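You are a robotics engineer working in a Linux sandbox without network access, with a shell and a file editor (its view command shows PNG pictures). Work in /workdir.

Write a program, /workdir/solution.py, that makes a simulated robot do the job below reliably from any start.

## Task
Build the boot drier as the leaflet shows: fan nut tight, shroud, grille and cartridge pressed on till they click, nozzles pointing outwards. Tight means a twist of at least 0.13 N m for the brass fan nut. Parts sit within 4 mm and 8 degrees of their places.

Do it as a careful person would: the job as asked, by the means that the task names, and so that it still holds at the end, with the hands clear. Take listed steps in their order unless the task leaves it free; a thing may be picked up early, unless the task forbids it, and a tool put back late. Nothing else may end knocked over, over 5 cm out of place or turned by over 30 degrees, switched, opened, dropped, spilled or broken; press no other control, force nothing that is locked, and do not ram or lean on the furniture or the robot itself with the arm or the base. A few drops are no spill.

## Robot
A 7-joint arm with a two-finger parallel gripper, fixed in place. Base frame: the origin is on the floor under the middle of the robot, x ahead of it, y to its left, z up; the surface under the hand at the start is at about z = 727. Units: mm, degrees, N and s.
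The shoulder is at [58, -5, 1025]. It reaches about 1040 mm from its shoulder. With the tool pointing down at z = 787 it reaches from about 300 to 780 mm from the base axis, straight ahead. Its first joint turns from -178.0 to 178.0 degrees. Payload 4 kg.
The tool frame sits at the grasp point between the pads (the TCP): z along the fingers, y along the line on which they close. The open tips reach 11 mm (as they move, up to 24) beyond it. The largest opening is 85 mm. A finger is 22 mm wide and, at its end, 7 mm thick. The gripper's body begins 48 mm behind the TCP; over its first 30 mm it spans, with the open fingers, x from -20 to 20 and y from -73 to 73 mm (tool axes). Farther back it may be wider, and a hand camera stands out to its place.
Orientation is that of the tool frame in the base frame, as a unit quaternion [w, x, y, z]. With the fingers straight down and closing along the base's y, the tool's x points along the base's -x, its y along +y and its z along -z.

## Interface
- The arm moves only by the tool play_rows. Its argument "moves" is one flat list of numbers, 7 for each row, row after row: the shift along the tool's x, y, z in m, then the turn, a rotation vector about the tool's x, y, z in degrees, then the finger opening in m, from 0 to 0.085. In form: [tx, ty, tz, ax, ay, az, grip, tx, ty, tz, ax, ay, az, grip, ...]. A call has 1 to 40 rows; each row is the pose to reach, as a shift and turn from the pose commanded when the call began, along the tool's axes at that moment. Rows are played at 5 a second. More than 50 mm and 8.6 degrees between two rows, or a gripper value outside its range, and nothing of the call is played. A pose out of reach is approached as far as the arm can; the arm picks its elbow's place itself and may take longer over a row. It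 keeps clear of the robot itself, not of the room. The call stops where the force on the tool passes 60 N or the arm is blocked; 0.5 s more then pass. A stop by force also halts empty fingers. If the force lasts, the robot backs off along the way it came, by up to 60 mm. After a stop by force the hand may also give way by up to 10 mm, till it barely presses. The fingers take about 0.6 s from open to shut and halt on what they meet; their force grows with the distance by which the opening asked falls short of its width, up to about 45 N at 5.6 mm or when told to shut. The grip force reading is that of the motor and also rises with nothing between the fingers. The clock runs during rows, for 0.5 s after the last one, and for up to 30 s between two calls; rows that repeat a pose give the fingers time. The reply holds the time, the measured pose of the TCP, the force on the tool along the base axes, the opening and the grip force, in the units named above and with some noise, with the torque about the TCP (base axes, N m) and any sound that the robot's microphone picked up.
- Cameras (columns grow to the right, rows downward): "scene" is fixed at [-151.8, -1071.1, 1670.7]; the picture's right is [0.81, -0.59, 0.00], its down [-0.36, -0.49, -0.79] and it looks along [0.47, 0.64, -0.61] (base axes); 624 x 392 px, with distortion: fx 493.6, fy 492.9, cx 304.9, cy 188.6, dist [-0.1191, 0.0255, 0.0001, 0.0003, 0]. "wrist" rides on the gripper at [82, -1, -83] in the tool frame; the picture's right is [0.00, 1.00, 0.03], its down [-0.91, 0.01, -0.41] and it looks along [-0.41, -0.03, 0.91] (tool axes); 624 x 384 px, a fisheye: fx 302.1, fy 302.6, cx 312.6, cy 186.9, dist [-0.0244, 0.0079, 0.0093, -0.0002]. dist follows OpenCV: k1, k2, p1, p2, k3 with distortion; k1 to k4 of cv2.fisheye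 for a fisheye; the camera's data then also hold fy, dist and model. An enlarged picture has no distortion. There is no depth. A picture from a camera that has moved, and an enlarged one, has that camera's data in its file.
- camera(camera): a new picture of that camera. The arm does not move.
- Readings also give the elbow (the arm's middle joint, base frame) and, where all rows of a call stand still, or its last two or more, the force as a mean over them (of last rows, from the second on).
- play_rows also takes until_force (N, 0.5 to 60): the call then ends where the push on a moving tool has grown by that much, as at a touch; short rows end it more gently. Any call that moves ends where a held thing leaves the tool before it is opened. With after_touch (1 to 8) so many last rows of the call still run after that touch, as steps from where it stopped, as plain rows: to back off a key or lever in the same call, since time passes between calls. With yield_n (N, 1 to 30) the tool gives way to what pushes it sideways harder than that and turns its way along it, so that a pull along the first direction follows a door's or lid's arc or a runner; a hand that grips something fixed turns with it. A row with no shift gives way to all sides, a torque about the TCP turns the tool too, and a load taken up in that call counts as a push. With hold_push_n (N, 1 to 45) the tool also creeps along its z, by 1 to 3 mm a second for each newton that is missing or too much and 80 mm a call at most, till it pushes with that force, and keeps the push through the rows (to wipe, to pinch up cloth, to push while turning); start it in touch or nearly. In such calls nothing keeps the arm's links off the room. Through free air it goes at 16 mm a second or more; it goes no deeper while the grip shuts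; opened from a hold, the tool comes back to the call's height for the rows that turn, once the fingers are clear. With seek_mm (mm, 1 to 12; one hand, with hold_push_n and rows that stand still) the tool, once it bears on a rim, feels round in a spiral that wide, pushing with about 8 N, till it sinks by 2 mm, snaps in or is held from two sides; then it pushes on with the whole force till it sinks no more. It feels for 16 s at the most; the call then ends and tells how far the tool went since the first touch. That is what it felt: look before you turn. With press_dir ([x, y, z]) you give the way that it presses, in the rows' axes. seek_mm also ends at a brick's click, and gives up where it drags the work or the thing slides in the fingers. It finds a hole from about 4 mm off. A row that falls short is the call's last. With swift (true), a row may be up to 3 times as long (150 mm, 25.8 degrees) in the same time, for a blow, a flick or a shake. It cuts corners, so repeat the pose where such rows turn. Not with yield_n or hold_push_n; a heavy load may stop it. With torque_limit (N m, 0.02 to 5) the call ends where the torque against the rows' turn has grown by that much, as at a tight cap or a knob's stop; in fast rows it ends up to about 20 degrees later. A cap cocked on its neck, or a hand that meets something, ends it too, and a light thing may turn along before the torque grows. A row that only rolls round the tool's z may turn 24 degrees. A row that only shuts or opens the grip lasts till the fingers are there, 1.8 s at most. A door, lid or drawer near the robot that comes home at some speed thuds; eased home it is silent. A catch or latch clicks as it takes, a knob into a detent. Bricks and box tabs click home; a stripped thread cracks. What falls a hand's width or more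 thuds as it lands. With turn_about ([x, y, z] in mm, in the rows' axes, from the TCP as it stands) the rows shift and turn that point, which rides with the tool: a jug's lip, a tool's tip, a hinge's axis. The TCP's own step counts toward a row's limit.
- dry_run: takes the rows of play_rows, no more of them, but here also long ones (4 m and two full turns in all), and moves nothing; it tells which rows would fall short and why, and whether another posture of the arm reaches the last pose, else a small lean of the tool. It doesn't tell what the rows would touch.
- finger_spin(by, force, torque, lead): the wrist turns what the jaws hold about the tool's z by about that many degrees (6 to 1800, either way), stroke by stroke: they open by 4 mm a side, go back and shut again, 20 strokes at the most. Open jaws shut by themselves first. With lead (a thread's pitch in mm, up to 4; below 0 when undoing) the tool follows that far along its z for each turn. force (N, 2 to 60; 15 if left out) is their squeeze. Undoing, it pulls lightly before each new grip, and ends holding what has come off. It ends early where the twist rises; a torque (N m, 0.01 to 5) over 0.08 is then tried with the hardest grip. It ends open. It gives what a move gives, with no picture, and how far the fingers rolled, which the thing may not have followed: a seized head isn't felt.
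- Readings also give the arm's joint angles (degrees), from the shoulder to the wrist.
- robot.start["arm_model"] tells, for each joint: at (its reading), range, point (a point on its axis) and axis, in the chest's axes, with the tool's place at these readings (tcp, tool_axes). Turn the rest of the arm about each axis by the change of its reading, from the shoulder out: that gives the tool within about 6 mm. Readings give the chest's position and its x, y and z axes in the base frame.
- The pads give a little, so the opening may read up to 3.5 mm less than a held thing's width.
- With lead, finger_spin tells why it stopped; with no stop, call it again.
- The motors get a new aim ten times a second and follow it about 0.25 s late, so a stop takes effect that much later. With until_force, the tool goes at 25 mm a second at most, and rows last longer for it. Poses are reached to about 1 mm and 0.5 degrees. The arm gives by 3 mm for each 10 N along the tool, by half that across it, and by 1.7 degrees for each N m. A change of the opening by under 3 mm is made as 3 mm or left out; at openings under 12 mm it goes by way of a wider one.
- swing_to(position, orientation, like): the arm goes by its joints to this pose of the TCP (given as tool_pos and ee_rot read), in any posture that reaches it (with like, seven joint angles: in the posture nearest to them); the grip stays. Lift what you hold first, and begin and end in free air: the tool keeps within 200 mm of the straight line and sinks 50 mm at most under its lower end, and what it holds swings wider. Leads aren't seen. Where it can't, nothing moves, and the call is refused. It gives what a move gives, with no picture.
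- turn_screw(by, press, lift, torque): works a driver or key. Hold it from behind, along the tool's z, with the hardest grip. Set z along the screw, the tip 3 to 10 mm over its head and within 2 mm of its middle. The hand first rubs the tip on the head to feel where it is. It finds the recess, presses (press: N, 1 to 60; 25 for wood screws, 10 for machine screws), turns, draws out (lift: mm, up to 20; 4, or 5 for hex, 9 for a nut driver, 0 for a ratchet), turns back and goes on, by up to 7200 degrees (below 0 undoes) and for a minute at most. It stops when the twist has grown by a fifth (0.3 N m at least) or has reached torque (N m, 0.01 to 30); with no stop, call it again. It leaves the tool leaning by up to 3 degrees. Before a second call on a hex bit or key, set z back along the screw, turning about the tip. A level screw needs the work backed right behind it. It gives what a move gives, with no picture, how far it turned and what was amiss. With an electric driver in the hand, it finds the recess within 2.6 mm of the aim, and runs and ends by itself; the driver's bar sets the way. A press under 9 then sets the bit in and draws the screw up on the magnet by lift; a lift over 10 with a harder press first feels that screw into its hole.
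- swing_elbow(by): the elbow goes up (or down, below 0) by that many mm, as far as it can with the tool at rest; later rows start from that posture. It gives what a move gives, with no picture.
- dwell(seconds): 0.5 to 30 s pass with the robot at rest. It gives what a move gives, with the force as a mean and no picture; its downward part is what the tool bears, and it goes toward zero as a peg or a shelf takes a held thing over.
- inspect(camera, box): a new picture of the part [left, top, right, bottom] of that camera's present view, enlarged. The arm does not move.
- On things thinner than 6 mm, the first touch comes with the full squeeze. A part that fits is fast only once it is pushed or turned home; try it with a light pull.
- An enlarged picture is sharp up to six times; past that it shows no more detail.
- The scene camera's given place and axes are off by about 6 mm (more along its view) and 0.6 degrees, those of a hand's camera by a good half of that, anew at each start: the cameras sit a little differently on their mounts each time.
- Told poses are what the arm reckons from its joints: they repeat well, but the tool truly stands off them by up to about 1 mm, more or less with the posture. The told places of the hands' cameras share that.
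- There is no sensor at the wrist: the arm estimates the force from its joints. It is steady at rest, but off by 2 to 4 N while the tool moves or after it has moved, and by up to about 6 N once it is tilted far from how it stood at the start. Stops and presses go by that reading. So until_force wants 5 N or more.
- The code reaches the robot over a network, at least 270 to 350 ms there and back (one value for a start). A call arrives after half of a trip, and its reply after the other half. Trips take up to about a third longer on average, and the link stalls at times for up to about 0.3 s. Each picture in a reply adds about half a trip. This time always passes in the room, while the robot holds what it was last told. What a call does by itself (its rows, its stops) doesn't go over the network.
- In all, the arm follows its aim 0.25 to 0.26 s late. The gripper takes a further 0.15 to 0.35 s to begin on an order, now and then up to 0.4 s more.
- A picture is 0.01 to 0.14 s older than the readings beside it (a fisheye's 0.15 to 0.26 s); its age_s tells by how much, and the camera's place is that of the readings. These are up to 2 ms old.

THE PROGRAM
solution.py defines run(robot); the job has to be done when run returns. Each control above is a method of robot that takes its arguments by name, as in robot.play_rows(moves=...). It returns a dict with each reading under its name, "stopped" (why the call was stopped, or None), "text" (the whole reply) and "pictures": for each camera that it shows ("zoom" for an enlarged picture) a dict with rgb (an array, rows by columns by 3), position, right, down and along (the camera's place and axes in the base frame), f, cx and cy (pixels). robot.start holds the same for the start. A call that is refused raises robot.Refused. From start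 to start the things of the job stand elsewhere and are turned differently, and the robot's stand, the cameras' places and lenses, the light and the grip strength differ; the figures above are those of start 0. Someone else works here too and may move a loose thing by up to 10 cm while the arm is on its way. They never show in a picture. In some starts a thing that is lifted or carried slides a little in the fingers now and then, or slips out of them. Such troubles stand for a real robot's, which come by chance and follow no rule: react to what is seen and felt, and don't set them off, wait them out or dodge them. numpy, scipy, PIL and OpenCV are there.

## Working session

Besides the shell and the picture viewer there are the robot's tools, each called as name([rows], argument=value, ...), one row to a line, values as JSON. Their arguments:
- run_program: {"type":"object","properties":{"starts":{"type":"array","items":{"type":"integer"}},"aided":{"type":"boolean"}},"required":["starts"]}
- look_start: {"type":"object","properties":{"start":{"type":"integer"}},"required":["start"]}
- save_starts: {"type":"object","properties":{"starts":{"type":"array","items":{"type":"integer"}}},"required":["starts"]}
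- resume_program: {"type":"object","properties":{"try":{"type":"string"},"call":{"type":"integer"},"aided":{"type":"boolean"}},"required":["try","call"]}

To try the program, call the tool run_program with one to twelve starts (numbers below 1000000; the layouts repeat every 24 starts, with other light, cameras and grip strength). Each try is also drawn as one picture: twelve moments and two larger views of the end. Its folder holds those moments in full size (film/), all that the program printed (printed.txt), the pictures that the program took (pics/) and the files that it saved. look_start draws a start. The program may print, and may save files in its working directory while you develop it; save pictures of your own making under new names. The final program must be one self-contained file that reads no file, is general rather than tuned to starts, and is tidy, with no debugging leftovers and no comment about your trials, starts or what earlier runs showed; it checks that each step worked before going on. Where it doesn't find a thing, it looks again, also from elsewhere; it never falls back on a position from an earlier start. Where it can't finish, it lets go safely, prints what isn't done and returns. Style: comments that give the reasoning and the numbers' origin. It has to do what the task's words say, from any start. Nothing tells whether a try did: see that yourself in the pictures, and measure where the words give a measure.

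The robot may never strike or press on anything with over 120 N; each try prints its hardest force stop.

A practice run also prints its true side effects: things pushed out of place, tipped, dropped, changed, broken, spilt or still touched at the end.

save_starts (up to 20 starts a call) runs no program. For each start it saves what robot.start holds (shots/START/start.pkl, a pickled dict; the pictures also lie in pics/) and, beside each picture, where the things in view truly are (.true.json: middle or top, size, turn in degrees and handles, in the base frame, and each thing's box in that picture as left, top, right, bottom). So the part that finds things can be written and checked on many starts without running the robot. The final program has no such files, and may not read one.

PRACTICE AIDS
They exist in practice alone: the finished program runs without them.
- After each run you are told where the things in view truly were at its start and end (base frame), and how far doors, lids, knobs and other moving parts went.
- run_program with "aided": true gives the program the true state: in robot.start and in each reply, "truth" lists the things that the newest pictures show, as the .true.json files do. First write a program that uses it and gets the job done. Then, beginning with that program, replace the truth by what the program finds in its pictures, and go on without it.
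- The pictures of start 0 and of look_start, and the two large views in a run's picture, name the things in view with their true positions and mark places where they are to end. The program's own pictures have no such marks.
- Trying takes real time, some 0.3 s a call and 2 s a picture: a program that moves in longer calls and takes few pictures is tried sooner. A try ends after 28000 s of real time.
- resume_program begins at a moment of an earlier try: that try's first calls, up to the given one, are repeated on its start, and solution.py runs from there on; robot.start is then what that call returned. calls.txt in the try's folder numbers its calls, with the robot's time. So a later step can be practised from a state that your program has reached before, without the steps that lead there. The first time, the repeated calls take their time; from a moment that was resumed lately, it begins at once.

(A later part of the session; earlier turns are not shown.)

```bash
cd /workdir && cat src/h_job.py
```

```text
# ---------------------------------------------------------------------------
# Taking and putting.
# ---------------------------------------------------------------------------

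SEEN = 0.3  # the score above which a close view confirms a thing that is expected there
PUSHES = 18, 27, 36, 45, 45  # N, for a second each; a push fit takes up to about 42


class Handler(Scout):
    def __init__(self, robot):
        super().__init__(robot)
        self.puts = 0  # tries to put the load down since it was taken

    def reach(self, goal, stance):
        joints = nearest_posture(goal, stance.joints)
        if joints is None or not self.travel(goal, joints):
            self.scene.failures += [stance.tool] * 2
            raise Trouble('there is no clear way for the arm')

    def come_down(self, stance, thing, point):
        """Brings the open hand to a stance, corrected by a last look at the thing round a point. Gives the correction."""
        arm, scene = self.arm, self.scene
        arm.jaws(stance.opening)
        self.reach(stance.aside, stance)
        view = arm.picture(point, min(thing.kind.shape.radius, 50) + 30)
        # One view tells little of the height, and a thing that is pushed about keeps its own.
        trust = doubt((4, 4, 0.05), (0.02, 0.02, 0.5) if thing is scene.base else (0.5, 0.5, 5))
        where, score = fit(thing.kind, thing.pose, [view], scene.things(thing), (6, 3, 2), trust, thing.kind.marks)
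        change = where @ inverse(thing.pose)
        DBG('pick', view, [Thing(thing.kind, where)], score, apply(change, point) - point, gap(thing.pose, where)[1])
        # What is still believed to be there after a doubt has been confirmed from three sides, so less will do then.
        if score < SEEN / (1 + bool(thing.tries)) or length(apply(change, point) - point) > 5:
            thing.score, thing.tries = min(thing.score, LIKELY), thing.tries + 1
            self.unsure.append(point)
            raise Trouble(f'the {thing.kind.name} is not where it was seen')
        scene.move(thing, where)
        self.stance = stance
        self.check(arm.line(change @ blend(stance.tool, stance.aside, 0.95)))
        self.check(arm.line(change @ stance.tool, 25, until_force=10))
        return change

    def back_out(self):
        """Leaves the stance: with a load upwards, without one as the open hand came."""
        arm, stance, self.stance = self.arm, self.stance, None
        if stance:
            arm.relax()
            if not self.load:
                arm.jaws(stance.opening)
            way = (stance.above if self.load else stance.aside)[:3, 3] - stance.tool[:3, 3]
            done = (arm.pose - stance.tool)[:3, 3] @ way / HOVER ** 2
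            # A part that sticks must not lift the base with it.
            firm = 10 if self.load and self.scene.on_base(self.load) else 30
            stopped = arm.line(shift(*way * max(1 - done, 0)) @ arm.aim, 25, until_force=firm)
            if self.load and 'force' in str(stopped):
                self.stance = stance
                self.work_home()
                self.let_go()
            self.check(stopped)

    def grasp(self, plan):
        arm, part, width = self.arm, plan.part, plan.hold.width
        held = self.come_down(plan.pick, part, apply(plan.pick.tool, pinch(width))) @ plan.pick.tool
        arm.jaws(0)
        # The pads give, so the opening reads up to 3.5 mm short; and a part that is taken askew may square itself.
        if not 0.8 * width - 3.5 < arm.opening < width + 4:
            raise Trouble(f'the fingers did not get the {part.kind.name}')
        # Closing, the pads centre the part and make up for the hand's own small tilt.
        held = inverse(arm.pose) @ held
        held = shift(y=-apply(held, pinch(width))[1]) @ turn_about(pinch(width), aligning(held[:3, 1], (0, 1, 0))) @ held
        self.load, self.in_hand, self.width = part, held @ inverse(plan.hold.tool), width
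        self.puts = part.tries = 0

    def work_home(self):
        """Pushes the load on along its axis, turning it to and fro as far as its shape lets it."""
        where = self.arm.pose @ self.in_hand
        if where[2, 2] > 0.95 and self.load.kind not in CLICKING:
            self.arm.press(-where[:3, 2], [15], seconds=4, wriggle=12 if self.load.kind.folds == ROUND else 1.5, about=where[:3, 3])

    def let_go(self):
        self.load.pose, self.load = self.arm.pose @ self.in_hand, None
        self.back_out()

    def measure_load(self, view):
        where, score = in_fingers(self.load.kind, self.in_hand, self.width, view)
        DBG('held', None, None, score, (where - self.in_hand)[:3, 3], rotation_vector(where @ inverse(self.in_hand)))
        if score < SEEN:
            raise Trouble(f'the {self.load.kind.name} is not in the fingers as it should be')
        self.load.pose, self.in_hand = self.arm.pose @ where, where

    def take_aim(self, seat, goal):
        """Measures the load and the seat in one picture, so that the errors of arm and camera cancel. Gives the goal."""
        arm, scene, support = self.arm, self.scene, seat.support
        view = arm.picture((apply(goal, seat.depth * UP) + self.load.middle) / 2, 85)
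        self.measure_load(view)
        others = scene.things(support)
        if seat.depth and len(view.contour(support.kind.marks, support.pose, others)[0]) > 25:
            # From close by so little shows that a wide search could take a wall's one edge for the other.
            for reaches in [(2, 1.5, 1)] if self.stance else [(5, 3, 1.5, 1), (12, 8, 5, 3, 1.5, 1)]:
                where, score = fit(support.kind, support.pose, [view], others, reaches, standing(support), support.kind.marks)
                if score > LIKELY:
                    break
            DBG('seat', view, [self.load, Thing(support.kind, where)], score, apply(where @ inverse(support.pose) @ goal, seat.depth * UP) - apply(goal, seat.depth * UP), rotation_vector(where @ inverse(support.pose)))
            if score > SEEN:
                scene.move(support, where)
            elif not self.stance:  # from close by, the load may well hide too much
                self.puts += 1
                self.unsure.append(scene.base.middle)
                raise Trouble(f'the {support.kind.name} is not where it was seen')
        return seat.nearest(goal)

    def put(self, seat, stance):
        """Puts the load in a seat, unless it proves to have slid so far that the stance does not suit it any more."""
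        arm, scene, part = self.arm, self.scene, self.load

        def tool_at(height):
            return shift(*seat.upward * height) @ goal @ inverse(self.in_hand)

        def short():
            self.check()
            return (part.pose - goal)[:3, 3] @ seat.upward

        self.puts += 1
        self.reach(stance.above, stance)
        goal = self.take_aim(seat, stance.part)
        if np.any(np.greater(gap(tool_at(0), stance.tool), (6, 5))):
            self.puts -= 0.5
            return
        self.stance = stance
        self.check(arm.line(tool_at(HOVER - 3)))
        self.check(arm.line(tool_at(seat.depth + 5), 25, until_force=10))
        goal = self.take_aim(seat, goal)
        self.check(arm.line(tool_at(seat.depth + 3)))
        arm.sounds = []
        arm.line(tool_at(-4), 12, until_force=8)
        if seat.depth and short() > seat.entered:  # it bears on the rim
            arm.press(-seat.upward, [10], seek_mm=3)
        if short() > max(seat.entered, 3):
            raise Trouble(f'the {part.kind.name} did not go in')
        clicks = seat.depth and part.kind in CLICKING
        if clicks and not arm.heard_click():  # if the hand goes on beyond the seat, the part slides in the fingers
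            arm.press(-seat.upward, PUSHES, short() + 3)
        for _ in range(2):
            if seat.depth and short() > 2:
                self.work_home()
        home, part.clicked = short() < 2.5, clicks and arm.heard_click()
        DBG('off', None, None, (inverse(goal) @ part.pose)[:3, 3], arm.sounds)
        self.let_go()
        view = arm.picture(apply(goal, part.kind.shape.middle), 85)
        where, score = fit(part.kind, goal, [view], scene.things(part), (5, 3, 1.5), standing(part), part.kind.marks)
        DBG('done', view, [Thing(part.kind, where)], score, (inverse(goal) @ where)[:3, 3], rotation_vector(inverse(goal) @ where))
        # A round part that went home has less play in its seat than one picture has error.
        part.pose = goal if home and seat.depth and part.kind.folds == ROUND else where
        if seat.support is scene.mat or not (part.clicked or home and score > LIKELY and seat.holds(part.pose)):
            self.unsure.append(part.middle)


def in_fingers(kind, held, width, view):
    """Corrects a part's pose in the tool frame, and scores it. It can have slid between the pads, or squared itself to them."""
    def fitted(start, spread):
        trust = doubt((spread, 1, spread), spread * np.array([0.5, 1, 0.5]), tool[:3, :3])
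        where, score = fit(kind, tool @ start, [view], (), (5, 3, 1.5, 1), trust, kind.marks)
        evidence, where = Match(kind, where, [view], (), 1.5, kind.marks).evidence(), inverse(tool) @ where
        # By chance, another pose gains up to 10 points on the true one; and a wide swing is the less likely.
        return evidence - 10 * (spread > 1) - gap(where, held)[1] / 5, where, score

    tool = view.gripper.pose
    found = [fitted(held, 1)]
    if found[0][2] < SURE + 0.1:
        slides = [((x, 0, z), (0, angle, 0)) for x in range(-20, 21, 5) for z in range(-15, 31, 5) for angle in range(-77, 78, 7)
                  if np.hypot(x, z) + abs(angle) / 4 < 33]
        slides += [((0, 0, 0), (skew, 0, 0)) for skew in range(-24, 25, 4)]
        starts = [shift(*way) @ turn_about(pinch(width), angles) @ held for way, angles in slides]
        starts.sort(key=lambda start: -Match(kind, tool @ start, [view], (), 5, kind.marks).evidence(blur=1.5))
        found += [fitted(start, 3) for start in (held, *starts[:6])]
    return max(found, key=lambda one: one[0])[1:]


def standing(thing):
    """What is known of a thing that stands on another: its height and, but for the play of a spigot, its tilt."""
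    if thing.kind not in PEGS:
        return doubt((3, 3, 0.05), (0.02, 0.02, 0.5))
    tilt = 2.5 if thing.kind is NOZZLE else 0.8  # the snout weighs a nozzle down to one side
    return doubt((2, 2, 0.05), (tilt, tilt, 2), lever=apply(thing.pose, SPIGOT / 2 * UP) - thing.middle)


# ---------------------------------------------------------------------------
# The job.
# ---------------------------------------------------------------------------

TIGHT = 0.17  # N m: the task's 0.13 and the noise of two readings


class Fitter(Handler):
    def __init__(self, robot):
        super().__init__(robot)
        self.seats, self.home = [], (self.arm.pose, self.arm.joints)

    def persist(self, step, tries=10):
        """Does a step, and after trouble does it again once the hand is out and the place has been looked at."""
        for _ in range(tries):
            try:
                self.back_out()
                return step()
            except (Trouble, self.arm.robot.Refused) as trouble:
                print(f'Trouble: {trouble}')
                if self.stance:
                    self.scene.failures.append(self.stance.tool)
                    self.unsure.append(self.stance.part[:3, 3])
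        raise Trouble('too many tries')

    def review(self):
        """Looks at the places where something has gone wrong."""
        scene = self.scene
        while self.unsure:
            point = np.r_[self.unsure[0][:2], scene.level + (DECK + 30 if scene.over_base(self.unsure[0]) else 20)]
            self.arm.jaws(85)
            if scene.base.distance(point) < 30:
                self.inspect()
            self.study(point, 170)
            self.unsure = [other for other in self.unsure if length((other - point)[:2]) > 40]

    def inspect(self):
        """Measures the base and makes sure that what was built in is still there."""
        scene, views = self.scene, self.measure_base()
        for seat in self.seats:
            part = seat.part
            if part and not part.clicked and len(Match(part.kind, part.pose, views, scene.things(part), 2).points) > 80:
                starts = part.pose, seat.place
                where, score = best_fit(part.kind, starts, views, scene.things(part), (9, 6, 3, 2), standing(part) / 4)
                DBG('built', None, None, part.kind.name, score, (inverse(part.pose) @ where)[:3, 3], gap(part.pose, where)[1])
                if score > LIKELY and part.kind in PEGS:
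                    part.pose = where
                elif score < 0.2:
                    part.score = LIKELY
                    seat.empty()
                    self.unsure.append(part.middle)

    def set_down(self, *seats):
        """Takes the load towards the first of these seats that it can get to, or else to a rest."""
        obstacles, held = Obstacles(self.scene, self.load), Hold(0, inverse(self.in_hand), self.width)
        rests = obstacles.rests(self.load)
        for seat in (*seats, None) if self.puts < 4 else ():
            plan = obstacles.plan(self.load, seat, rests, held=held)
            if plan:
                return self.put(plan.seat, plan.place)
        self.set_down_by_touch(apply(self.scene.mat.pose, obstacles.spots(self.load)[0]))

    def set_down_by_touch(self, spot):
        """Lowers the load over a free spot until it touches, however it may hang in the fingers."""
        arm, part = self.arm, self.load
        above = shift(*spot + (LONG.height + 35) * UP) @ turn(z=bearing(spot) + 180) @ turn(y=180)
        self.travel(above, min(postures(above), key=awkwardness))  # if there is no way, right here will have to do
        above = arm.aim
        arm.line(shift(z=spot[2] + 25 - above[2, 3]) @ above, 25, until_force=6)
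        self.load = None
        self.scene.parts.remove(part)
        self.unsure.append(arm.pose[:3, 3])
        arm.jaws(85)
        self.check(arm.line(above))

    def carry(self, plan):
        DBG('plan', None, None, plan.part.kind.name, plan.cost, plan.hold.width, lean_of(plan.pick.tool), lean_of(plan.place.tool), plan.pick.opening, plan.place.opening, plan.seat.support.kind.name)
        self.grasp(plan)
        for seat in self.seats:
            if seat.part is plan.part:
                seat.empty()
        self.back_out()
        self.put(plan.seat, plan.place)

    def twist(self, nudge):
        """Tries the nut with the hardest grip. The arm's estimate holds steady at rest, so what it loses on opening was the twist."""
        arm = self.arm
        arm.jaws(0)
        arm.play([nudge @ arm.aim])
        arm.rest(1)
        loaded = arm.torque
        arm.jaws(self.stance.opening)
        arm.rest(1)
        DBG('twist', None, None, (loaded - arm.torque)[2])
        return (loaded - arm.torque)[2]

    def screw_on(self, seat, nut):
        """Turns the nut, stroke by stroke, until it bears the twist. A far nut is only reached by a leaning hand."""
        def turned(angle):
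            return turn_about(seat.goals[0][:3, 3], -angle * seat.upward)

        arm, width = self.arm, GRIPS[NUT][0].width
        stance = Obstacles(self.scene, nut).stroke(seat, width)
        if not stance:
            raise Trouble('the hand has no room to turn the nut')
        start = self.come_down(stance, self.scene.base, nut.middle) @ stance.tool
        arm.sounds = []
        for done in range(0, round(1.5 * THREAD * 360), STROKE):
            arm.jaws(width - 2)  # a light grip, which slips before the thread comes to harm
            stopped = arm.play([turned(angle) @ start for angle in np.linspace(0, STROKE, 13)[1:]], torque_limit=0.3)['stopped']
            if stopped:
                arm.aim = arm.pose
            arm.jaws(stance.opening)
            if (stopped or done > (THREAD - 1) * 360) and any(self.twist(turned(angle)) > TIGHT for angle in (1.2, 2.4)):
                break
            self.check(arm.line(start))
        else:
            nut.tries += 1
            raise Trouble('the fan nut does not come tight')
        DBG('tight', None, None, done, arm.sounds)
        self.back_out()
        nut.pose = shift(*-THREAD * seat.upward) @ seat.goals[0]

    def press_home(self, seat, part):
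        """Pushes on a part's top with the finger tips, harder than a grip on its sides can."""
        arm, opening, obstacles = self.arm, CLICKING[part.kind], Obstacles(self.scene, part)
        for lean in (0, 8, 16, 24):
            # A leaning tip touches with its corner, so that is brought over the middle.
            hold = shift(z=part.kind.height + seat.depth + 3) @ turn(y=180 + lean) @ shift(min(lean, 10), 0, -finger_reach(opening))
            stance = obstacles.best_stance(part.kind, seat.goals, Hold(0, hold, opening), seat.upward)
            if stance:
                break
        else:
            raise Trouble(f'the hand has no room to press the {part.kind.name}')
        tool = self.come_down(stance._replace(opening=opening), self.scene.base, part.middle) @ stance.tool
        arm.sounds = []
        arm.line(shift(*-(seat.depth + 8) * seat.upward) @ tool, 12, until_force=8)
        arm.press(-seat.upward, (*PUSHES, 53))
        short = (arm.pose - tool)[:3, 3] @ seat.upward + seat.depth + 3
        DBG('pressed', None, None, short, arm.sounds)
        if not arm.heard_click() and abs(short) > 2:
            part.tries += 1
            raise Trouble(f'the {part.kind.name} does not click home')
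        self.back_out()

    def fill_seat(self):
        """Fills the first empty seat, by as many moves as it takes to turn or free a part for it."""
        scene = self.scene
        for _ in range(12):
            if not self.load:
                self.review()
            seat = self.empty_seats()[0]
            if self.load:
                self.set_down(*[seat] * (seat.kind is self.load.kind and self.puts < 2))
                continue
            # What won't come home at the second try is taken out and put in afresh.
            part = next((part for part in scene.loose(seat.kind) if seat.holds(part.pose) and part.tries < 2), None)
            if part:
                if part.kind is NUT:
                    self.screw_on(seat, part)
                elif part.kind in CLICKING and not part.clicked:
                    self.press_home(seat, part)
                    part.pose = seat.nearest(part.pose)
                return seat.fill(part)
            plan = next_move(scene, self.empty_seats())
            if not plan:
                for part in scene.loose(seat.kind):
                    part.score = min(part.score, LIKELY)
                self.arm.jaws(85)
                self.search([seat.kind], (np.random.uniform(380, 520),))
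                plan = next_move(scene, self.empty_seats())
            if not plan:
                raise Trouble(f'no {seat.kind.name} was found that the hand can take')
            self.carry(plan)
        raise Trouble('the moves lead nowhere')

    def empty_seats(self):
        return [seat for seat in self.seats if not seat.part]

    def build(self):
        self.persist(self.survey, 3)
        self.unsure = []
        self.seats = leaflet(self.scene.base)
        for _ in range(2 * len(self.seats)):
            self.persist(self.fill_seat)
            if not self.empty_seats():
                self.arm.jaws(85)
                self.persist(self.inspect, 2)
            if not self.empty_seats():
                break

    def withdraw(self):
        for _ in range(6):
            if self.load:
                self.set_down()
        self.travel(*self.home)


def run(robot):
    fitter = Fitter(robot)
    for stage in (fitter.build, lambda: fitter.persist(fitter.withdraw, 5)):
        try:
            stage()
        except Trouble as trouble:
            print(f'Giving up: {trouble}')
    left = [seat.kind.name for seat in fitter.empty_seats()] if fitter.seats else ['everything']
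    print(f'Not fitted: {", ".join(left)}.' if left else 'The boot drier is built.')
```

```bash
cd /workdir && grep -n -B6 -A3 "pressed -22" runs/027_start131/out.txt | cut -c1-220; grep -n -B2 REFUSED runs/027_start131/out.txt | cut -c1-330; awk '$1>=425 && $1<=448' runs/027_start131/moves.txt | cut -c1-330
```

```text
40-#419 979s/1367 011_seat v72 0.73 [-0.01 -0.3  -0.  ] [ 0.    0.   -0.01]
41-#423 984s/1374 held 0.73 0.73 [-0.29  0.03 -0.22] [ 0.01 -0.11 -0.  ]
42-#423 984s/1374 012_seat v73 0.6 [-0.01  0.04  0.02] [ 0.    0.   -0.02]
43-#430 999s/1407 off [ -0.14   0.   -20.73] []
44-#434 1006s/1414 013_done v74 0.77 [ 0.28 -0.37  0.03] [ 0. -0.  0.]
45-#438 1011s/1417 014_pick v75 0.7 [-0.09  0.1  -0.  ] 0.04
46:#446 1030s/1447 pressed -22.0 ['snap']
47-#448 1035s/1453 plan filter 2.25 14 1.3 0.12 36 24 base
48-#453 1044s/1458 015_pick v76 0.82 [ 0.57  0.06 -0.01] 0.76
49-#461 1059s/1474 held 0.69 0.69 [-0.31  0.31  0.03] [ 0.02 -0.17 -0.  ]
2-#87 208s/371 update 3 base 0.79 mat 0.75 noz 0.64 car 0.56 nut 0.47 rot 0.55 MISSING ['grille']
3-#100 239s/401 update 3 base 0.79 mat 0.75 noz 0.64 car 0.56 nut 0.57 rot 0.55 MISSING ['grille']
4:REFUSED swing_to it found no way there; nothing moved [108.  26.  -0. 114.  39.  67. -79.] [ 80.5  16.   -4.1 114.8  23.   59.1 -47.9]
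--
6-#127 315s/448 update 3 base 0.79 mat 0.75 noz 0.64 car 0.56 nut 0.57 rot 0.55 MISSING ['grille']
7-#140 347s/469 update 3 base 0.79 mat 0.75 noz 0.64 car 0.56 nut 0.64 rot 0.55 MISSING ['grille']
8:REFUSED swing_to it found no way there; nothing moved [ 99.  25.   0. 113.  40.  67. -76.] [ 71.9  11.5  -5.3 119.9  25.3  53.1 -49. ]
9-#153 388s/496 update 3 base 0.79 mat 0.75 noz 0.64 car 0.56 nut 0.64 rot 0.55 MISSING ['grille']
10-#166 417s/518 update 3 base 0.79 mat 0.75 noz 0.64 car 0.56 nut 0.64 rot 0.55 MISSING ['grille']
11:REFUSED swing_to it found no way there; nothing moved [105.  11.   0. 124.  60.  50. -87.] [ 85.6   1.9  -3.1 127.6  60.8  42.5 -71.8]
--
109-#673 1502s/1973 off [0.11 0.06 0.29] []
110-#677 1508s/1979 045_done v108 0.76 [0.98 0.03 0.16] [ 0.11 -0.47  0.61]
111:REFUSED swing_to it found no way there; nothing moved [101.  17.   0. 121.  47.  63. -84.] [ 73.    7.8  -3.4 118.   28.1  55.7 -51.1]
425 988.3 play_rows {'until_force': 8} 6 [-1.91  0.1  13.87  0.    0.    0.    0.  ] -> [652.6, -31.1, 854.1] F [1.1, 1.6, 2.4] T [-0.11, 0.31, 0.02] 57.9 q [-5. 44. -0. 79. -4. 50. 25.] {'stopped': 'stopped in row 6: FORCE'}
426 990.1 play_rows {'hold_push_n': 18, 'press_dir': [-0.1365, 0.007, 0.9906]} 5 [-3.09 -1.22 -0.42  0.    0.    0.    0.  ] -> [652.2, -31.0, 853.8] F [0.9, 0.9, 17.7] T [0.2, 0.37, 0.07] 57.9 q [-5. 43. -0. 80. -4. 49. 25.] {}
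427 992.0 play_rows {'hold_push_n': 27, 'press_dir': [-0.1365, 0.007, 0.9906]} 5 [-1.85 -0.73 -0.25  0.    0.    0.    0.  ] -> [652.5, -31.1, 853.5] F [0.8, 0.6, 26.4] T [0.27, 0.34, 0.08] 57.9 q [-5. 43. -0. 81. -4. 48. 25.] {}
428 993.8 play_rows {'hold_push_n': 36, 'press_dir': [-0.1365, 0.007, 0.9906]} 5 [-1.85 -0.73 -0.25  0.    0.    0.    0.  ] -> [652.5, -31.2, 850.4] F [-0.1, 1.0, 32.7] T [0.04, 0.14, 0.13] 57.9 q [-5. 43. -0. 82. -4. 47. 25.] {}
429 995.6 play_rows {'hold_push_n': 45, 'press_dir': [-0.1365, 0.007, 0.9906]} 5 [-1.85 -0.73 -0.25  0.    0.    0.    0.  ] -> [651.9, -31.3, 831.0] F [1.7, 0.9, 31.3] T [0.03, 0.08, 0.03] 57.9 q [-5. 44. -1. 83. -4. 44. 26.] {}
430 998.8 play_rows {'hold_push_n': 3, 'press_dir': [-0.1365, 0.007, 0.9906]} 12 [8.64 3.42 1.17 0.   0.   0.   0.  ] -> [652.2, -30.9, 832.1] F [0.5, -1.1, 3.3] T [-0.01, -0.17, -0.05] 57.9 q [-5. 45. -0. 80. -4. 47. 25.] {}
431 1000.4 play_rows {} 1 [ 0.  0.  0.  0.  0.  0. 80.] -> [652.3, -30.7, 830.9] F [0.5, -0.5, 0.9] T [0.2, 0.04, -0.1] 80.0 q [-5. 46. -0. 80. -4. 48. 25.] {}
432 1004.5 play_rows {'until_force': 30} 16 [  0.71  -0.14 -76.64   0.     0.     0.    80.  ] -> [643.1, -35.0, 907.6] F [1.4, 1.1, 1.0] T [-0.02, 0.05, -0.23] 80.0 q [-6. 39. -0. 77. -4. 57. 25.] {}
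433 1005.8 dwell {'seconds': 0.5}  -> [643.1, -34.9, 907.1] F [1.5, 1.2, 1.0] T [-0.03, 0.08, -0.23] 80.0 q [-6. 39. -0. 77. -4. 57. 25.] {}
435 1008.0 play_rows {} 1 [ 0.  0.  0.  0.  0.  0. 48.] -> [643.1, -34.9, 907.3] F [1.5, 1.2, 0.9] T [-0.04, 0.07, -0.24] 48.0 q [-6. 39. -0. 77. -4. 57. 25.] {}
436 1010.0 swing_to   -> [653.4, -31.2, 946.5] F [-0.5, 0.4, 0.3] T [0.05, 0.03, -0.04] 48.0 q [-2. 43.  2. 60. -1. 76. 22.] {}
437 1011.3 dwell {'seconds': 0.5}  -> [653.5, -31.1, 946.1] F [-0.2, -0.1, 0.5] T [0.11, 0.05, 0.0] 48.0 q [-2. 43.  1. 60. -1. 76. 22.] {}
439 1012.9 play_rows {} 1 [-0.06 -0.13  2.75  0.   -0.   -0.04 48.  ] -> [653.4, -31.3, 942.8] F [0.0, 0.3, 1.6] T [-0.04, -0.02, 0.18] 48.0 q [-2. 44.  1. 61. -1. 76. 22.] {}
440 1015.9 play_rows {'until_force': 10} 11 [ 0.    0.   52.25  0.    0.    0.   48.  ] -> [652.8, -31.0, 890.7] F [0.1, 1.6, 1.5] T [-0.12, 0.09, 0.12] 48.0 q [-2. 46.  1. 66. -1. 68. 22.] {}
441 1018.5 play_rows {'until_force': 8} 7 [ 0. -0. 15.  0.  0.  0. 48.] -> [653.8, -31.0, 881.2] F [-0.6, 0.4, 1.2] T [0.06, 0.1, 0.04] 48.0 q [-2. 46.  1. 67. -1. 67. 22.] {'stopped': 'stopped in row 7: FORCE'}
442 1020.3 play_rows {'hold_push_n': 18, 'press_dir': [0.0, 0.0, 1.0]} 5 [-2.67 -1.04  0.    0.    0.    0.   48.  ] -> [653.0, -31.1, 880.8] F [-0.6, -0.1, 17.8] T [0.31, 0.28, 0.01] 48.8 q [-3. 46.  1. 68. -1. 66. 22.] {}
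443 1022.1 play_rows {'hold_push_n': 27, 'press_dir': [0.0, 0.0, 1.0]} 5 [-1.6  -0.63  0.    0.    0.    0.   48.  ] -> [653.2, -31.0, 881.0] F [-1.3, -1.0, 28.6] T [0.18, 0.27, 0.03] 47.2 q [-3. 46.  1. 68. -1. 65. 22.] {}
444 1023.9 play_rows {'hold_push_n': 36, 'press_dir': [0.0, 0.0, 1.0]} 5 [-1.6  -0.63  0.    0.    0.    0.   48.  ] -> [652.7, -30.9, 880.7] F [-3.2, 1.6, 37.0] T [-0.02, 0.11, 0.05] 47.2 q [-3. 46.  1. 69. -1. 64. 22.] {}
445 1026.7 play_rows {'hold_push_n': 45, 'press_dir': [0.0, 0.0, 1.0]} 5 [-1.6  -0.63  0.    0.    0.    0.   48.  ] -> [648.8, -15.7, 866.8] F [-0.5, 0.4, 4.4] T [-0.34, 0.05, -0.17] 50.4 q [-2. 46.  0. 70. -2. 63. 22.] {'stopped': 'stopped in row 5: the held thing left the tool; the commanded pose is now the measured one', 'he
446 1029.9 play_rows {'hold_push_n': 3, 'press_dir': [0.0, 0.0, 1.0]} 12 [ 0.  0.  0.  0.  0.  0. 48.] -> [648.3, -14.8, 859.3] F [0.2, 0.5, 1.0] T [-0.15, -0.08, 0.09] 48.3 q [-2. 47.  0. 70. -2. 62. 22.] {}
447 1030.9 play_rows {} 1 [ 0.  0.  0.  0.  0.  0. 48.] -> [648.5, -14.8, 859.5] F [0.2, 0.4, 1.1] T [-0.13, -0.09, 0.1] 48.3 q [-2. 47.  0. 70. -2. 62. 22.] {}
448 1035.3 play_rows {'until_force': 30} 18 [  1.52  -1.69 -86.77   0.     0.     0.    48.  ] -> [648.1, -14.7, 946.0] F [1.0, -0.8, 0.3] T [0.23, 0.05, -0.17] 48.8 q [-2. 42.  0. 63. -2. 74. 22.] {}
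```

```bash
cd /workdir && cat src/e_arm.py src/g_worker.py
```

```text
# ---------------------------------------------------------------------------
# The arm and its camera.
# ---------------------------------------------------------------------------

# From the arm's model: shoulder, link lengths and joint ranges. Its small sideways offsets are left out.
SHOULDER = np.array([60.0, 0.0, 1024.8])
UPPER_ARM, FOREARM, HAND_LENGTH = 420.8, 314.4, 309.5
JOINT_LOW = np.array([-175, -126, -175, 2, -175, -117, -175])
JOINT_HIGH = np.array([175, 126, 175, 145, 175, 117, 175])
SWIVELS = np.arange(-60, 61, 15)
LIGHT = 3  # N; a lighter push is lost in the error of the arm's estimate
BENT = 15  # with a straighter wrist the fifth and seventh joints line up, and the robot can't steer them apart


def bends(about_z, about_y):
    """Rotation matrices for turns about z and then about the new y."""
    a, b = np.broadcast_arrays(np.radians(about_z), np.radians(about_y))
    ca, sa, cb, sb = np.cos(a), np.sin(a), np.cos(b), np.sin(b)
    return np.stack([ca * cb, -sa, ca * sb, sa * cb, ca, sa * sb, -sb, 0 * a, cb], -1).reshape(*a.shape, 3, 3)


def forward(joints):
    """The tool's pose and the elbow's place at these joint angles."""
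    upper, lower, wrist, roll = bends([joints[0], -joints[2], -joints[4], 180 - joints[6]], [*joints[1::2], 0])
    elbow, axes = SHOULDER + UPPER_ARM * upper[:, 2], upper @ lower @ wrist @ roll
    return pose(axes, elbow + FOREARM * upper @ lower[:, 2] + HAND_LENGTH * axes[:, 2]), elbow


def compliance(joints):
    """How the tool gives to a force, in mm for each N. As measured in presses: 1100 N m a radian at the big joints, and 0.35 all round."""
    levers = np.array([(forward(joints + step)[0] - forward(joints)[0])[:3, 3] / np.radians(0.1) for step in 0.1 * np.eye(7)[:4]])
    return levers.T @ levers / 1.1e6 + 0.35 * np.eye(3)


def postures(tool, margin=10):
    """Rows of joint angles that reach a pose with the elbow up, each joint that far inside its range."""
    wrist = tool[:3, 3] - HAND_LENGTH * tool[:3, 2] - SHOULDER
    span = np.linalg.norm(wrist)
    if not 240 < span < UPPER_ARM + FOREARM - 1:
        return np.zeros((0, 7))
    along = (span ** 2 + UPPER_ARM ** 2 - FOREARM ** 2) / (2 * span)
    side, swivel = unit(np.cross(UP, wrist)), np.radians(SWIVELS)[:, None]
    elbow = unit(wrist) * along + np.sqrt(UPPER_ARM ** 2 - along ** 2) * (
        np.cos(swivel) * np.cross(unit(wrist), side) + np.sin(swivel) * side)
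    ahead = np.where(elbow[:, :2] @ wrist[:2] < 0, -1, 1)
    q1, q2 = np.degrees([np.arctan2(ahead * elbow[:, 1], ahead * elbow[:, 0]), ahead * np.arccos(elbow[:, 2] / UPPER_ARM)])
    upper = bends(q1, q2)
    lower = np.einsum('nij,ni->nj', upper, unit(wrist - elbow))
    q3, q4 = np.degrees([-np.arctan2(lower[:, 1], lower[:, 0]), np.arccos(lower[:, 2])])
    m = (upper @ bends(-q3, q4)).transpose(0, 2, 1) @ tool[:3, :3] * (-1, -1, 1)
    rows = np.vstack([np.c_[q1, q2, q3, q4, np.degrees(np.c_[-np.arctan2(s * m[:, 1, 2], s * m[:, 0, 2]),
                                                             s * np.arccos(np.clip(m[:, 2, 2], -1, 1)),
                                                             -np.arctan2(s * m[:, 2, 1], -s * m[:, 2, 0])])]
                      for s in (1, -1)])
    return rows[np.all((rows > JOINT_LOW + margin) & (rows < JOINT_HIGH - margin), 1) & (np.abs(rows[:, 5]) > BENT)]


def awkwardness(joints):
    """A cost for an elbow turned aside or back towards the mast, joints near their ends and a wrist bent backwards."""
    room = np.minimum(joints - JOINT_LOW, JOINT_HIGH - joints)
    return (np.abs(joints[..., 2]) / 60 + 2 * ramp(joints[..., 1], 0, -15) + np.sum(ramp(room, 35, 5) ** 2, -1)
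            + 0.7 * ramp(joints[..., 5], 2 * BENT, BENT))


def nearest_posture(tool, joints, margin=10):
    rows = postures(tool, margin)
    return rows[np.argmin(np.linalg.norm(rows - joints, axis=1))] if len(rows) else None


def joint_path(start, end, step):
    """Postures on the way from one to another, a step apart at most; the last joint may go twice as far.

    Where the wrist passes through straight, all other joints stand still.
    """
    corners, path = [start, end], []
    if start[5] * end[5] < 0:
        straight = start + (end - start) * start[5] / (start[5] - end[5])
        corners[1:1] = [straight + BENT * np.sign(corner[5]) * np.eye(7)[5] for corner in corners]
    for a, b in itertools.pairwise(corners):
        path.extend(np.linspace(a, b, 2 + int(np.max(np.abs(b - a) / (1, 1, 1, 1, 1, 1, 2)) / step))[1:])
    return path


class Arm:
    def __init__(self, robot):
        self.robot, self.asked_opening, self.sounds = robot, 85.0, []
        self.read(robot.start)
        self.aim = self.pose
        self.lens = lens = robot.start['pictures']['wrist']
        self.mount = inverse(self.pose) @ pose(np.c_[lens['right'], lens['down'], lens['along']], lens['position'])
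        self.mount_error, self.white = np.eye(4), np.ones(3)

    def read(self, reply):
        w, *xyz = reply['ee_rot']
        self.pose = pose(Rotation.from_quat([*xyz, w]).as_matrix(), reply['tool_pos'])
        self.joints, self.opening = np.array(reply['joint angles'], float), reply['opening']
        self.torque, self.at_rest = np.array(reply['ft_torque'], float), False
        if reply.get('heard'):
            self.sounds.append(str(reply['heard']))
        return reply

    def heard_click(self):
        return any('snap' in sound or 'click' in sound for sound in self.sounds)

    def rest(self, seconds=0.5):
        """Lets the arm settle: a picture is up to 0.26 s older than the pose that comes with it."""
        if not self.at_rest:
            self.read(self.robot.dwell(seconds=seconds))
            self.at_rest = True

    def play(self, poses, **options):
        """Plays poses as rows, which count from the pose that was last commanded: the aim."""
        steps = [inverse(self.aim) @ T for T in poses]
        rows = [[*step[:3, 3] / 1000, *rotation_vector(step), self.asked_opening / 1000] for step in steps]
        reply = self.read(self.robot.play_rows(moves=np.round(rows, 6).ravel().tolist(), **options))
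        if reply['stopped']:
            # The aim is left on the rows' line, as far along as the tool got.
            way = poses[-1][:3, 3] - self.aim[:3, 3]
            self.aim = blend(self.aim, poses[-1], np.clip((self.pose - self.aim)[:3, 3] @ way / (way @ way + 1e-9), 0, 1))
        else:
            self.aim = poses[-1]
        return reply

    def line(self, goal, speed=100, **options):
        """Goes straight to a pose at so many mm a second (five rows). Tells what stopped it, if anything."""
        distance, angle = gap(self.aim, goal)
        count = int(np.clip(np.ceil(max(5 * distance / speed, angle / 6)), 1, 40))
        reply = self.play([blend(self.aim, goal, (i + 1) / count) for i in range(count)], **options)
        # In free air the tool is within about 1 mm of the aim. If not, the robot has shifted the aim by itself.
        if (reply['stopped'] or not options) and np.any(np.greater(gap(self.aim, self.pose), (1.8, 1))):
            self.aim = self.pose
        return reply['stopped']

    def press(self, way, forces, limit=np.inf, seconds=1, wriggle=0, about=UP, **options):
        """Pushes along a direction with each force in turn, till it clicks or the tool has gone beyond a limit.

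        Meanwhile it can turn to and fro by `wriggle` degrees about a point, which frees a part that jams.
        It eases off in the end, which also brings the aim back to the tool.
        """
        start, give, pushed = self.pose, compliance(self.joints) @ way, LIGHT
        # The arm does not give along the push. Unless the aim goes aside with it, a third of the force acts sideways.
        aside = np.zeros(3) if 'seek_mm' in options else give - way * (give @ way)
        own_way, angles = (way @ self.aim[:3, :3]).round(4).tolist(), wriggle * np.sin(np.linspace(0, 2 * np.pi, 5 * seconds))
        for force in forces:
            # The robot holds 45 N at most by itself; more comes from setting the aim deeper.
            step, holding = (give, {}) if force > 45 else (aside, dict(hold_push_n=force, press_dir=own_way))
            rows = [shift(*step * (force - pushed)) @ turn_about(about, angle * way) @ self.aim for angle in angles]
            stopped = self.play(rows, **holding, **options)['stopped']
            pushed = LIGHT if stopped else force  # a stop takes the push away
            if stopped or self.heard_click() or (self.pose - start)[:3, 3] @ way > limit:
                break
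        self.play([shift(*aside * (LIGHT - pushed) * min(i / 4, 1)) @ self.aim for i in range(1, 13)], hold_push_n=LIGHT, press_dir=own_way)
        self.aim = self.pose

    def relax(self):
        """Brings the aim back to where the tool has been held up, so that it doesn't spring on when it lets go."""
        if gap(self.aim, self.pose)[0] > 1.2:
            self.play([self.pose])

    def jaws(self, opening):
        self.asked_opening = float(np.clip(opening, 0, 85))
        return self.play([self.aim])

    def hop(self, goal, joints):
        """One short swing. Now and then the robot finds no way for one; rows do as well where the wrist is far from its limits."""
        x, y, z, w = Rotation.from_matrix(goal[:3, :3]).as_quat().tolist()
        try:
            reply = self.read(self.robot.swing_to(position=goal[:3, 3].tolist(), orientation=[w, x, y, z], like=joints.tolist()))
        except self.robot.Refused:
            path = np.linspace(self.joints, joints, 41)
            if path[:, 5].min() < 2 * BENT or np.abs(path[:, 6]).max() > 150:
                raise
            reply = self.play([*(forward(step)[0] for step in path[1:-1]), goal])
        self.aim = self.pose if reply['stopped'] else goal
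        return reply

    def swing(self, goal, joints):
        """Goes by the joints, in pieces, so that the robot can't choose a way of its own. Tells what stopped it, if anything."""
        path = [self.joints, *joint_path(self.joints, joints, 50)]
        for before, after in itertools.pairwise(path):
            start, like = self.pose, joints if after is path[-1] else self.joints + after - before
            reply = self.hop(goal if after is path[-1] else forward(like)[0], like)
            if reply['stopped']:
                return reply['stopped']
            if length(reply['wrist_force']) > 12:  # in free air the estimate errs by 10 N at most
                self.line(blend(self.aim, start, 25 / max(gap(self.aim, start)[0], 25)))
                return 'the hand has met something on its way'
        return None

    def picture(self, point, radius):
        """A view of a ball round a point. The fisheye is near enough equiangular for choosing the box."""
        self.rest()
        p = apply(inverse(self.pose @ self.mount @ self.mount_error), point)
        middle = unit(p[:2]) * np.radians(angle_between(p, UP)) * self.lens['f'] + (self.lens['cx'], self.lens['cy'])
        size = np.array(np.shape(self.lens['rgb'])[1::-1])
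        half = np.clip(self.lens['f'] * np.arctan(radius / np.linalg.norm(p)), 40, size[1] / 2)
        middle = np.clip(middle, half, size - half)
        reply = self.robot.inspect(camera='wrist', box=np.r_[middle - half, middle + half].round().astype(int).tolist())
        return View(reply['pictures']['zoom'], self.mount_error, self.white, Thing(hand(round(self.opening)), self.pose))

    def looking(self, eye, point, heading):
        """The tool's pose that puts the camera at `eye` with the point 12 degrees over its axis, clear of the fingers."""
        along = unit(np.subtract(point, eye))
        right = unit(np.cross(along, turn(z=heading)[:3, 0]))
        return pose(np.c_[right, np.cross(along, right), along], eye) @ turn(x=-12) @ inverse(self.mount)


# ---------------------------------------------------------------------------
# Getting about and looking.
# ---------------------------------------------------------------------------

TABLE = 727.0  # about the table's height, as the robot's description gives it; the cameras find the true one


class Trouble(Exception):
    """A step did not go as planned."""


def bearing(point):
    return np.degrees(np.arctan2(point[1], point[0]))


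def table_colour(views):
    """The table is grey and fills most of each picture, so the middle colour is the camera's cast."""
    pixels = np.vstack([view.image[::8, ::8].reshape(-1, 3) for view in views])
    pixels = pixels[(pixels.max(1) < 240) & (pixels.min(1) > 25)]
    return np.median(pixels / pixels.mean(1, keepdims=True), 0)


class Scout:
    """Moves the arm clear of what is known, and keeps that knowledge up to date."""

    def __init__(self, robot):
        self.arm, self.scene = Arm(robot), None
        self.load, self.in_hand, self.width = None, np.eye(4), 0  # the part that is held, its pose in the tool frame, its width
        self.stance = None  # the one that the hand is down at, and has to back out of
        self.unsure = []  # points round which things may not be as they are believed to be

    def check(self, trouble=None):
        """Makes sure that nothing has stopped a move and that the load is still there."""
        if self.load:
            self.load.pose = self.arm.pose @ self.in_hand
            if self.arm.opening < self.width / 2 - 0.5 or 'left the tool' in str(trouble):
                self.scene.parts.remove(self.load)
                self.scene.lost += [Thing(self.load.kind, self.stance.part)] if self.stance else []
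                trouble, self.load = f'the {self.load.kind.name} has slipped out of the fingers', None
        if trouble:
            self.unsure.append(apply(self.arm.pose, 20 * UP))
            raise Trouble(trouble)

    def travel(self, goal, joints):
        """Swings to a pose by a clear way. Tells whether there was one."""
        arm, refused, obstacles = self.arm, [], self.scene and Obstacles(self.scene, self.load)
        shapes = [(hand(round(arm.opening)).shape, np.eye(4))] + ([(self.load.kind.shape, self.in_hand)] if self.load else [])
        if obstacles and any(obstacles.room(shape, arm.pose @ offset) < 1 for shape, offset in shapes):
            self.check(arm.line(shift(z=HOVER) @ arm.aim, until_force=15))
        if np.all(np.less(gap(arm.pose, goal), (10, 3))):
            self.check(arm.line(goal))
            return True
        while len(refused) < (4 if obstacles else 1):
            stops = obstacles.route((arm.pose, arm.joints), (goal, joints), shapes, refused) if obstacles else [(goal, joints)]
            try:
                for stop in stops or ():
                    refused.append(stop[1])
                    self.check(arm.swing(*stop))
                    refused.pop()
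                return bool(stops)
            except arm.robot.Refused:
                pass
        return False

    def look(self, point, radius, eyes):
        """A list with one view of a ball, from the best of these (cost, eye, heading) that can be reached, or with none."""
        arm, choices = self.arm, []
        for cost, eye, heading in eyes:
            tool = arm.looking(eye, point, bearing(point) + heading)
            choices += [(cost + awkwardness(q) + np.abs(q - arm.joints).max() / 200, tool, q) for q in postures(tool)]
        obstacles, tries = self.scene and Obstacles(self.scene), 4
        for _, tool, joints in sorted(choices, key=lambda c: c[0]):
            if tries and (not obstacles or obstacles.crowding(hand(85).shape, tool, 15) + obstacles.forearm_crowding(joints) < 1):
                if self.travel(tool, joints):
                    return [arm.picture(point, radius)]
                tries -= 1
        return []

    def look_down(self, point, height, radius):
        """A view from overhead, or from as near to that as the arm reaches."""
        return self.look(point, radius, [(abs(back) / 100, point + height * UP - back * unit(point * (1, 1, 0)), 0)
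                                         for back in range(-40, 400, 40)])

    def look_around(self, point, radius, sides=((180, 10, 0), (110, 35, 0), (-110, 35, 0))):
        """Views from several sides. Each is a bearing (180 is the robot's side), a lean and the camera's heading."""
        views, near = [], (-40, -20, 0, 20, 40)
        for side, lean, heading in sides:
            views += self.look(point, radius, [
                ((abs(aside) + abs(roll)) / 30 + abs(steeper) / 10 + farther / 60,
                 apply(shift(*point) @ turn(z=bearing(point) + side + aside) @ turn(y=lean - steeper), (200 + radius + farther) * UP),
                 heading + roll)
                for aside, roll, steeper, farther in itertools.product(near, near, (10, 0, -10, -20), (0, 100))])
        return views

    def scan(self, height):
        """Views from a grid over the mat and a hand's width round it; each place is in two to four of them."""
        return [view for i, x in enumerate((-480, -255, -30, 195, 420)) for y in (-150, 50, 250)[::(-1) ** i]
                for view in self.look_down(apply(self.scene.mat.pose, (x, y, 0)), height, 235)]

    def find_workplace(self):
        """Finds the base and the mat from high up: first straight ahead, then more to the sides, then nearer."""
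        views = []
        for places in ([(630, -200), (630, 20), (630, 240)], [(500, 450), (760, 0), (500, -450)], [(450, -150), (450, 150)]):
            aside = np.random.uniform(-80, 80) if self.scene else 0  # a second try should not get the same pictures
            views += [view for x, y in places for view in self.look_down(np.array([x, y + aside, TABLE]), 550, 330)]
            self.arm.white = table_colour(views)
            for view in views:
                view.white, view.colours = self.arm.white, {}
            base = find_base(views, TABLE + MAT_HEIGHT)
            mat = base and find_mat(views, base)
            if mat:
                return mat, base
        raise Trouble('the base and its mat were not found')

    def survey(self):
        arm = self.arm
        scene = self.scene = Scene(*self.find_workplace())
        views = self.scan(480)
        scene.map_strangers(views)
        sides = (100, 35, 0), (180, 15, 120), (180, 40, 0), (180, 15, -120), (-100, 35, 0)
        close = self.look_around(apply(scene.base.pose, 65 * UP), 140, sides)
        arm.mount_error = calibrate(scene, views + close, arm.mount_error)
        if min(scene.base.score, scene.mat.score) < LIKELY:
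            arm.mount_error = np.eye(4)
            raise Trouble('the views of the base and its mat do not agree')
        scene.update(views, scene.in_the_open)
        scene.map_strangers(views)
        self.search(PARTS, (400,))
        scene.map_strangers(views)

    def study(self, point, radius=110):
        self.scene.update(self.look_around(point, radius), self.scene.in_the_open)

    def search(self, kinds, heights):
        """Looks closer at doubtful finds. While a part of these kinds is missing, scans the table again from each height."""
        scene, studied = self.scene, []
        for height in (*heights, None):
            for _ in range(8):
                hints = [hint for hint in scene.hints if scene.missing(hint.kind)]
                leads = [lead for lead in scene.doubtful() + hints if lead.kind in kinds
                         and all(length(lead.middle - point) > 50 for point in studied)]
                if leads:
                    studied.append(max(leads, key=lambda lead: lead.score).middle)
                    self.study(studied[-1])
            scene.hints = []
            if not height or not any(map(scene.missing, kinds)):
                break
            scene.update(self.scan(height), scene.in_the_open)

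    def measure_base(self):
        """Measures the base from three sides, and gives these views. If it is not where it was, finds it from high up."""
        scene = self.scene
        for _ in range(3):
            top = max(apply(inverse(scene.base.pose), thing.skin)[:, 2].max()
                      for thing in (scene.base, *filter(scene.on_base, scene.parts)))
            views = self.look_around(apply(scene.base.pose, (DECK + top) / 2 * UP), 130 + top / 3)
            # The more is built in, the less shows of the base itself; but all except the ducts sit on it with hardly any play.
            firm = [part for part in scene.parts if part.built_in and part.kind not in PEGS]
            riders, others = [(part.kind, inverse(scene.base.pose) @ part.pose) for part in firm], set(scene.parts) - set(firm)
            starts = scene.base.pose, fit(BASE, scene.base.pose, views, others, (14, 10, 7, 4), doubt(10, 4), None, riders)[0]
            where, score = best_fit(BASE, starts, views, others, (3, 2, 1.5), doubt(3, 1), BASE.marks, riders)
            DBG('base', None, None, score, (inverse(scene.base.pose) @ where)[:3, 3], rotation_vector(inverse(scene.base.pose) @ where))
            if score > LIKELY:
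                scene.move(scene.base, where)
                return views
            for thing, found in zip((scene.mat, scene.base), self.find_workplace()):
                scene.move(thing, found.pose)
        raise Trouble('the base could not be measured')
```

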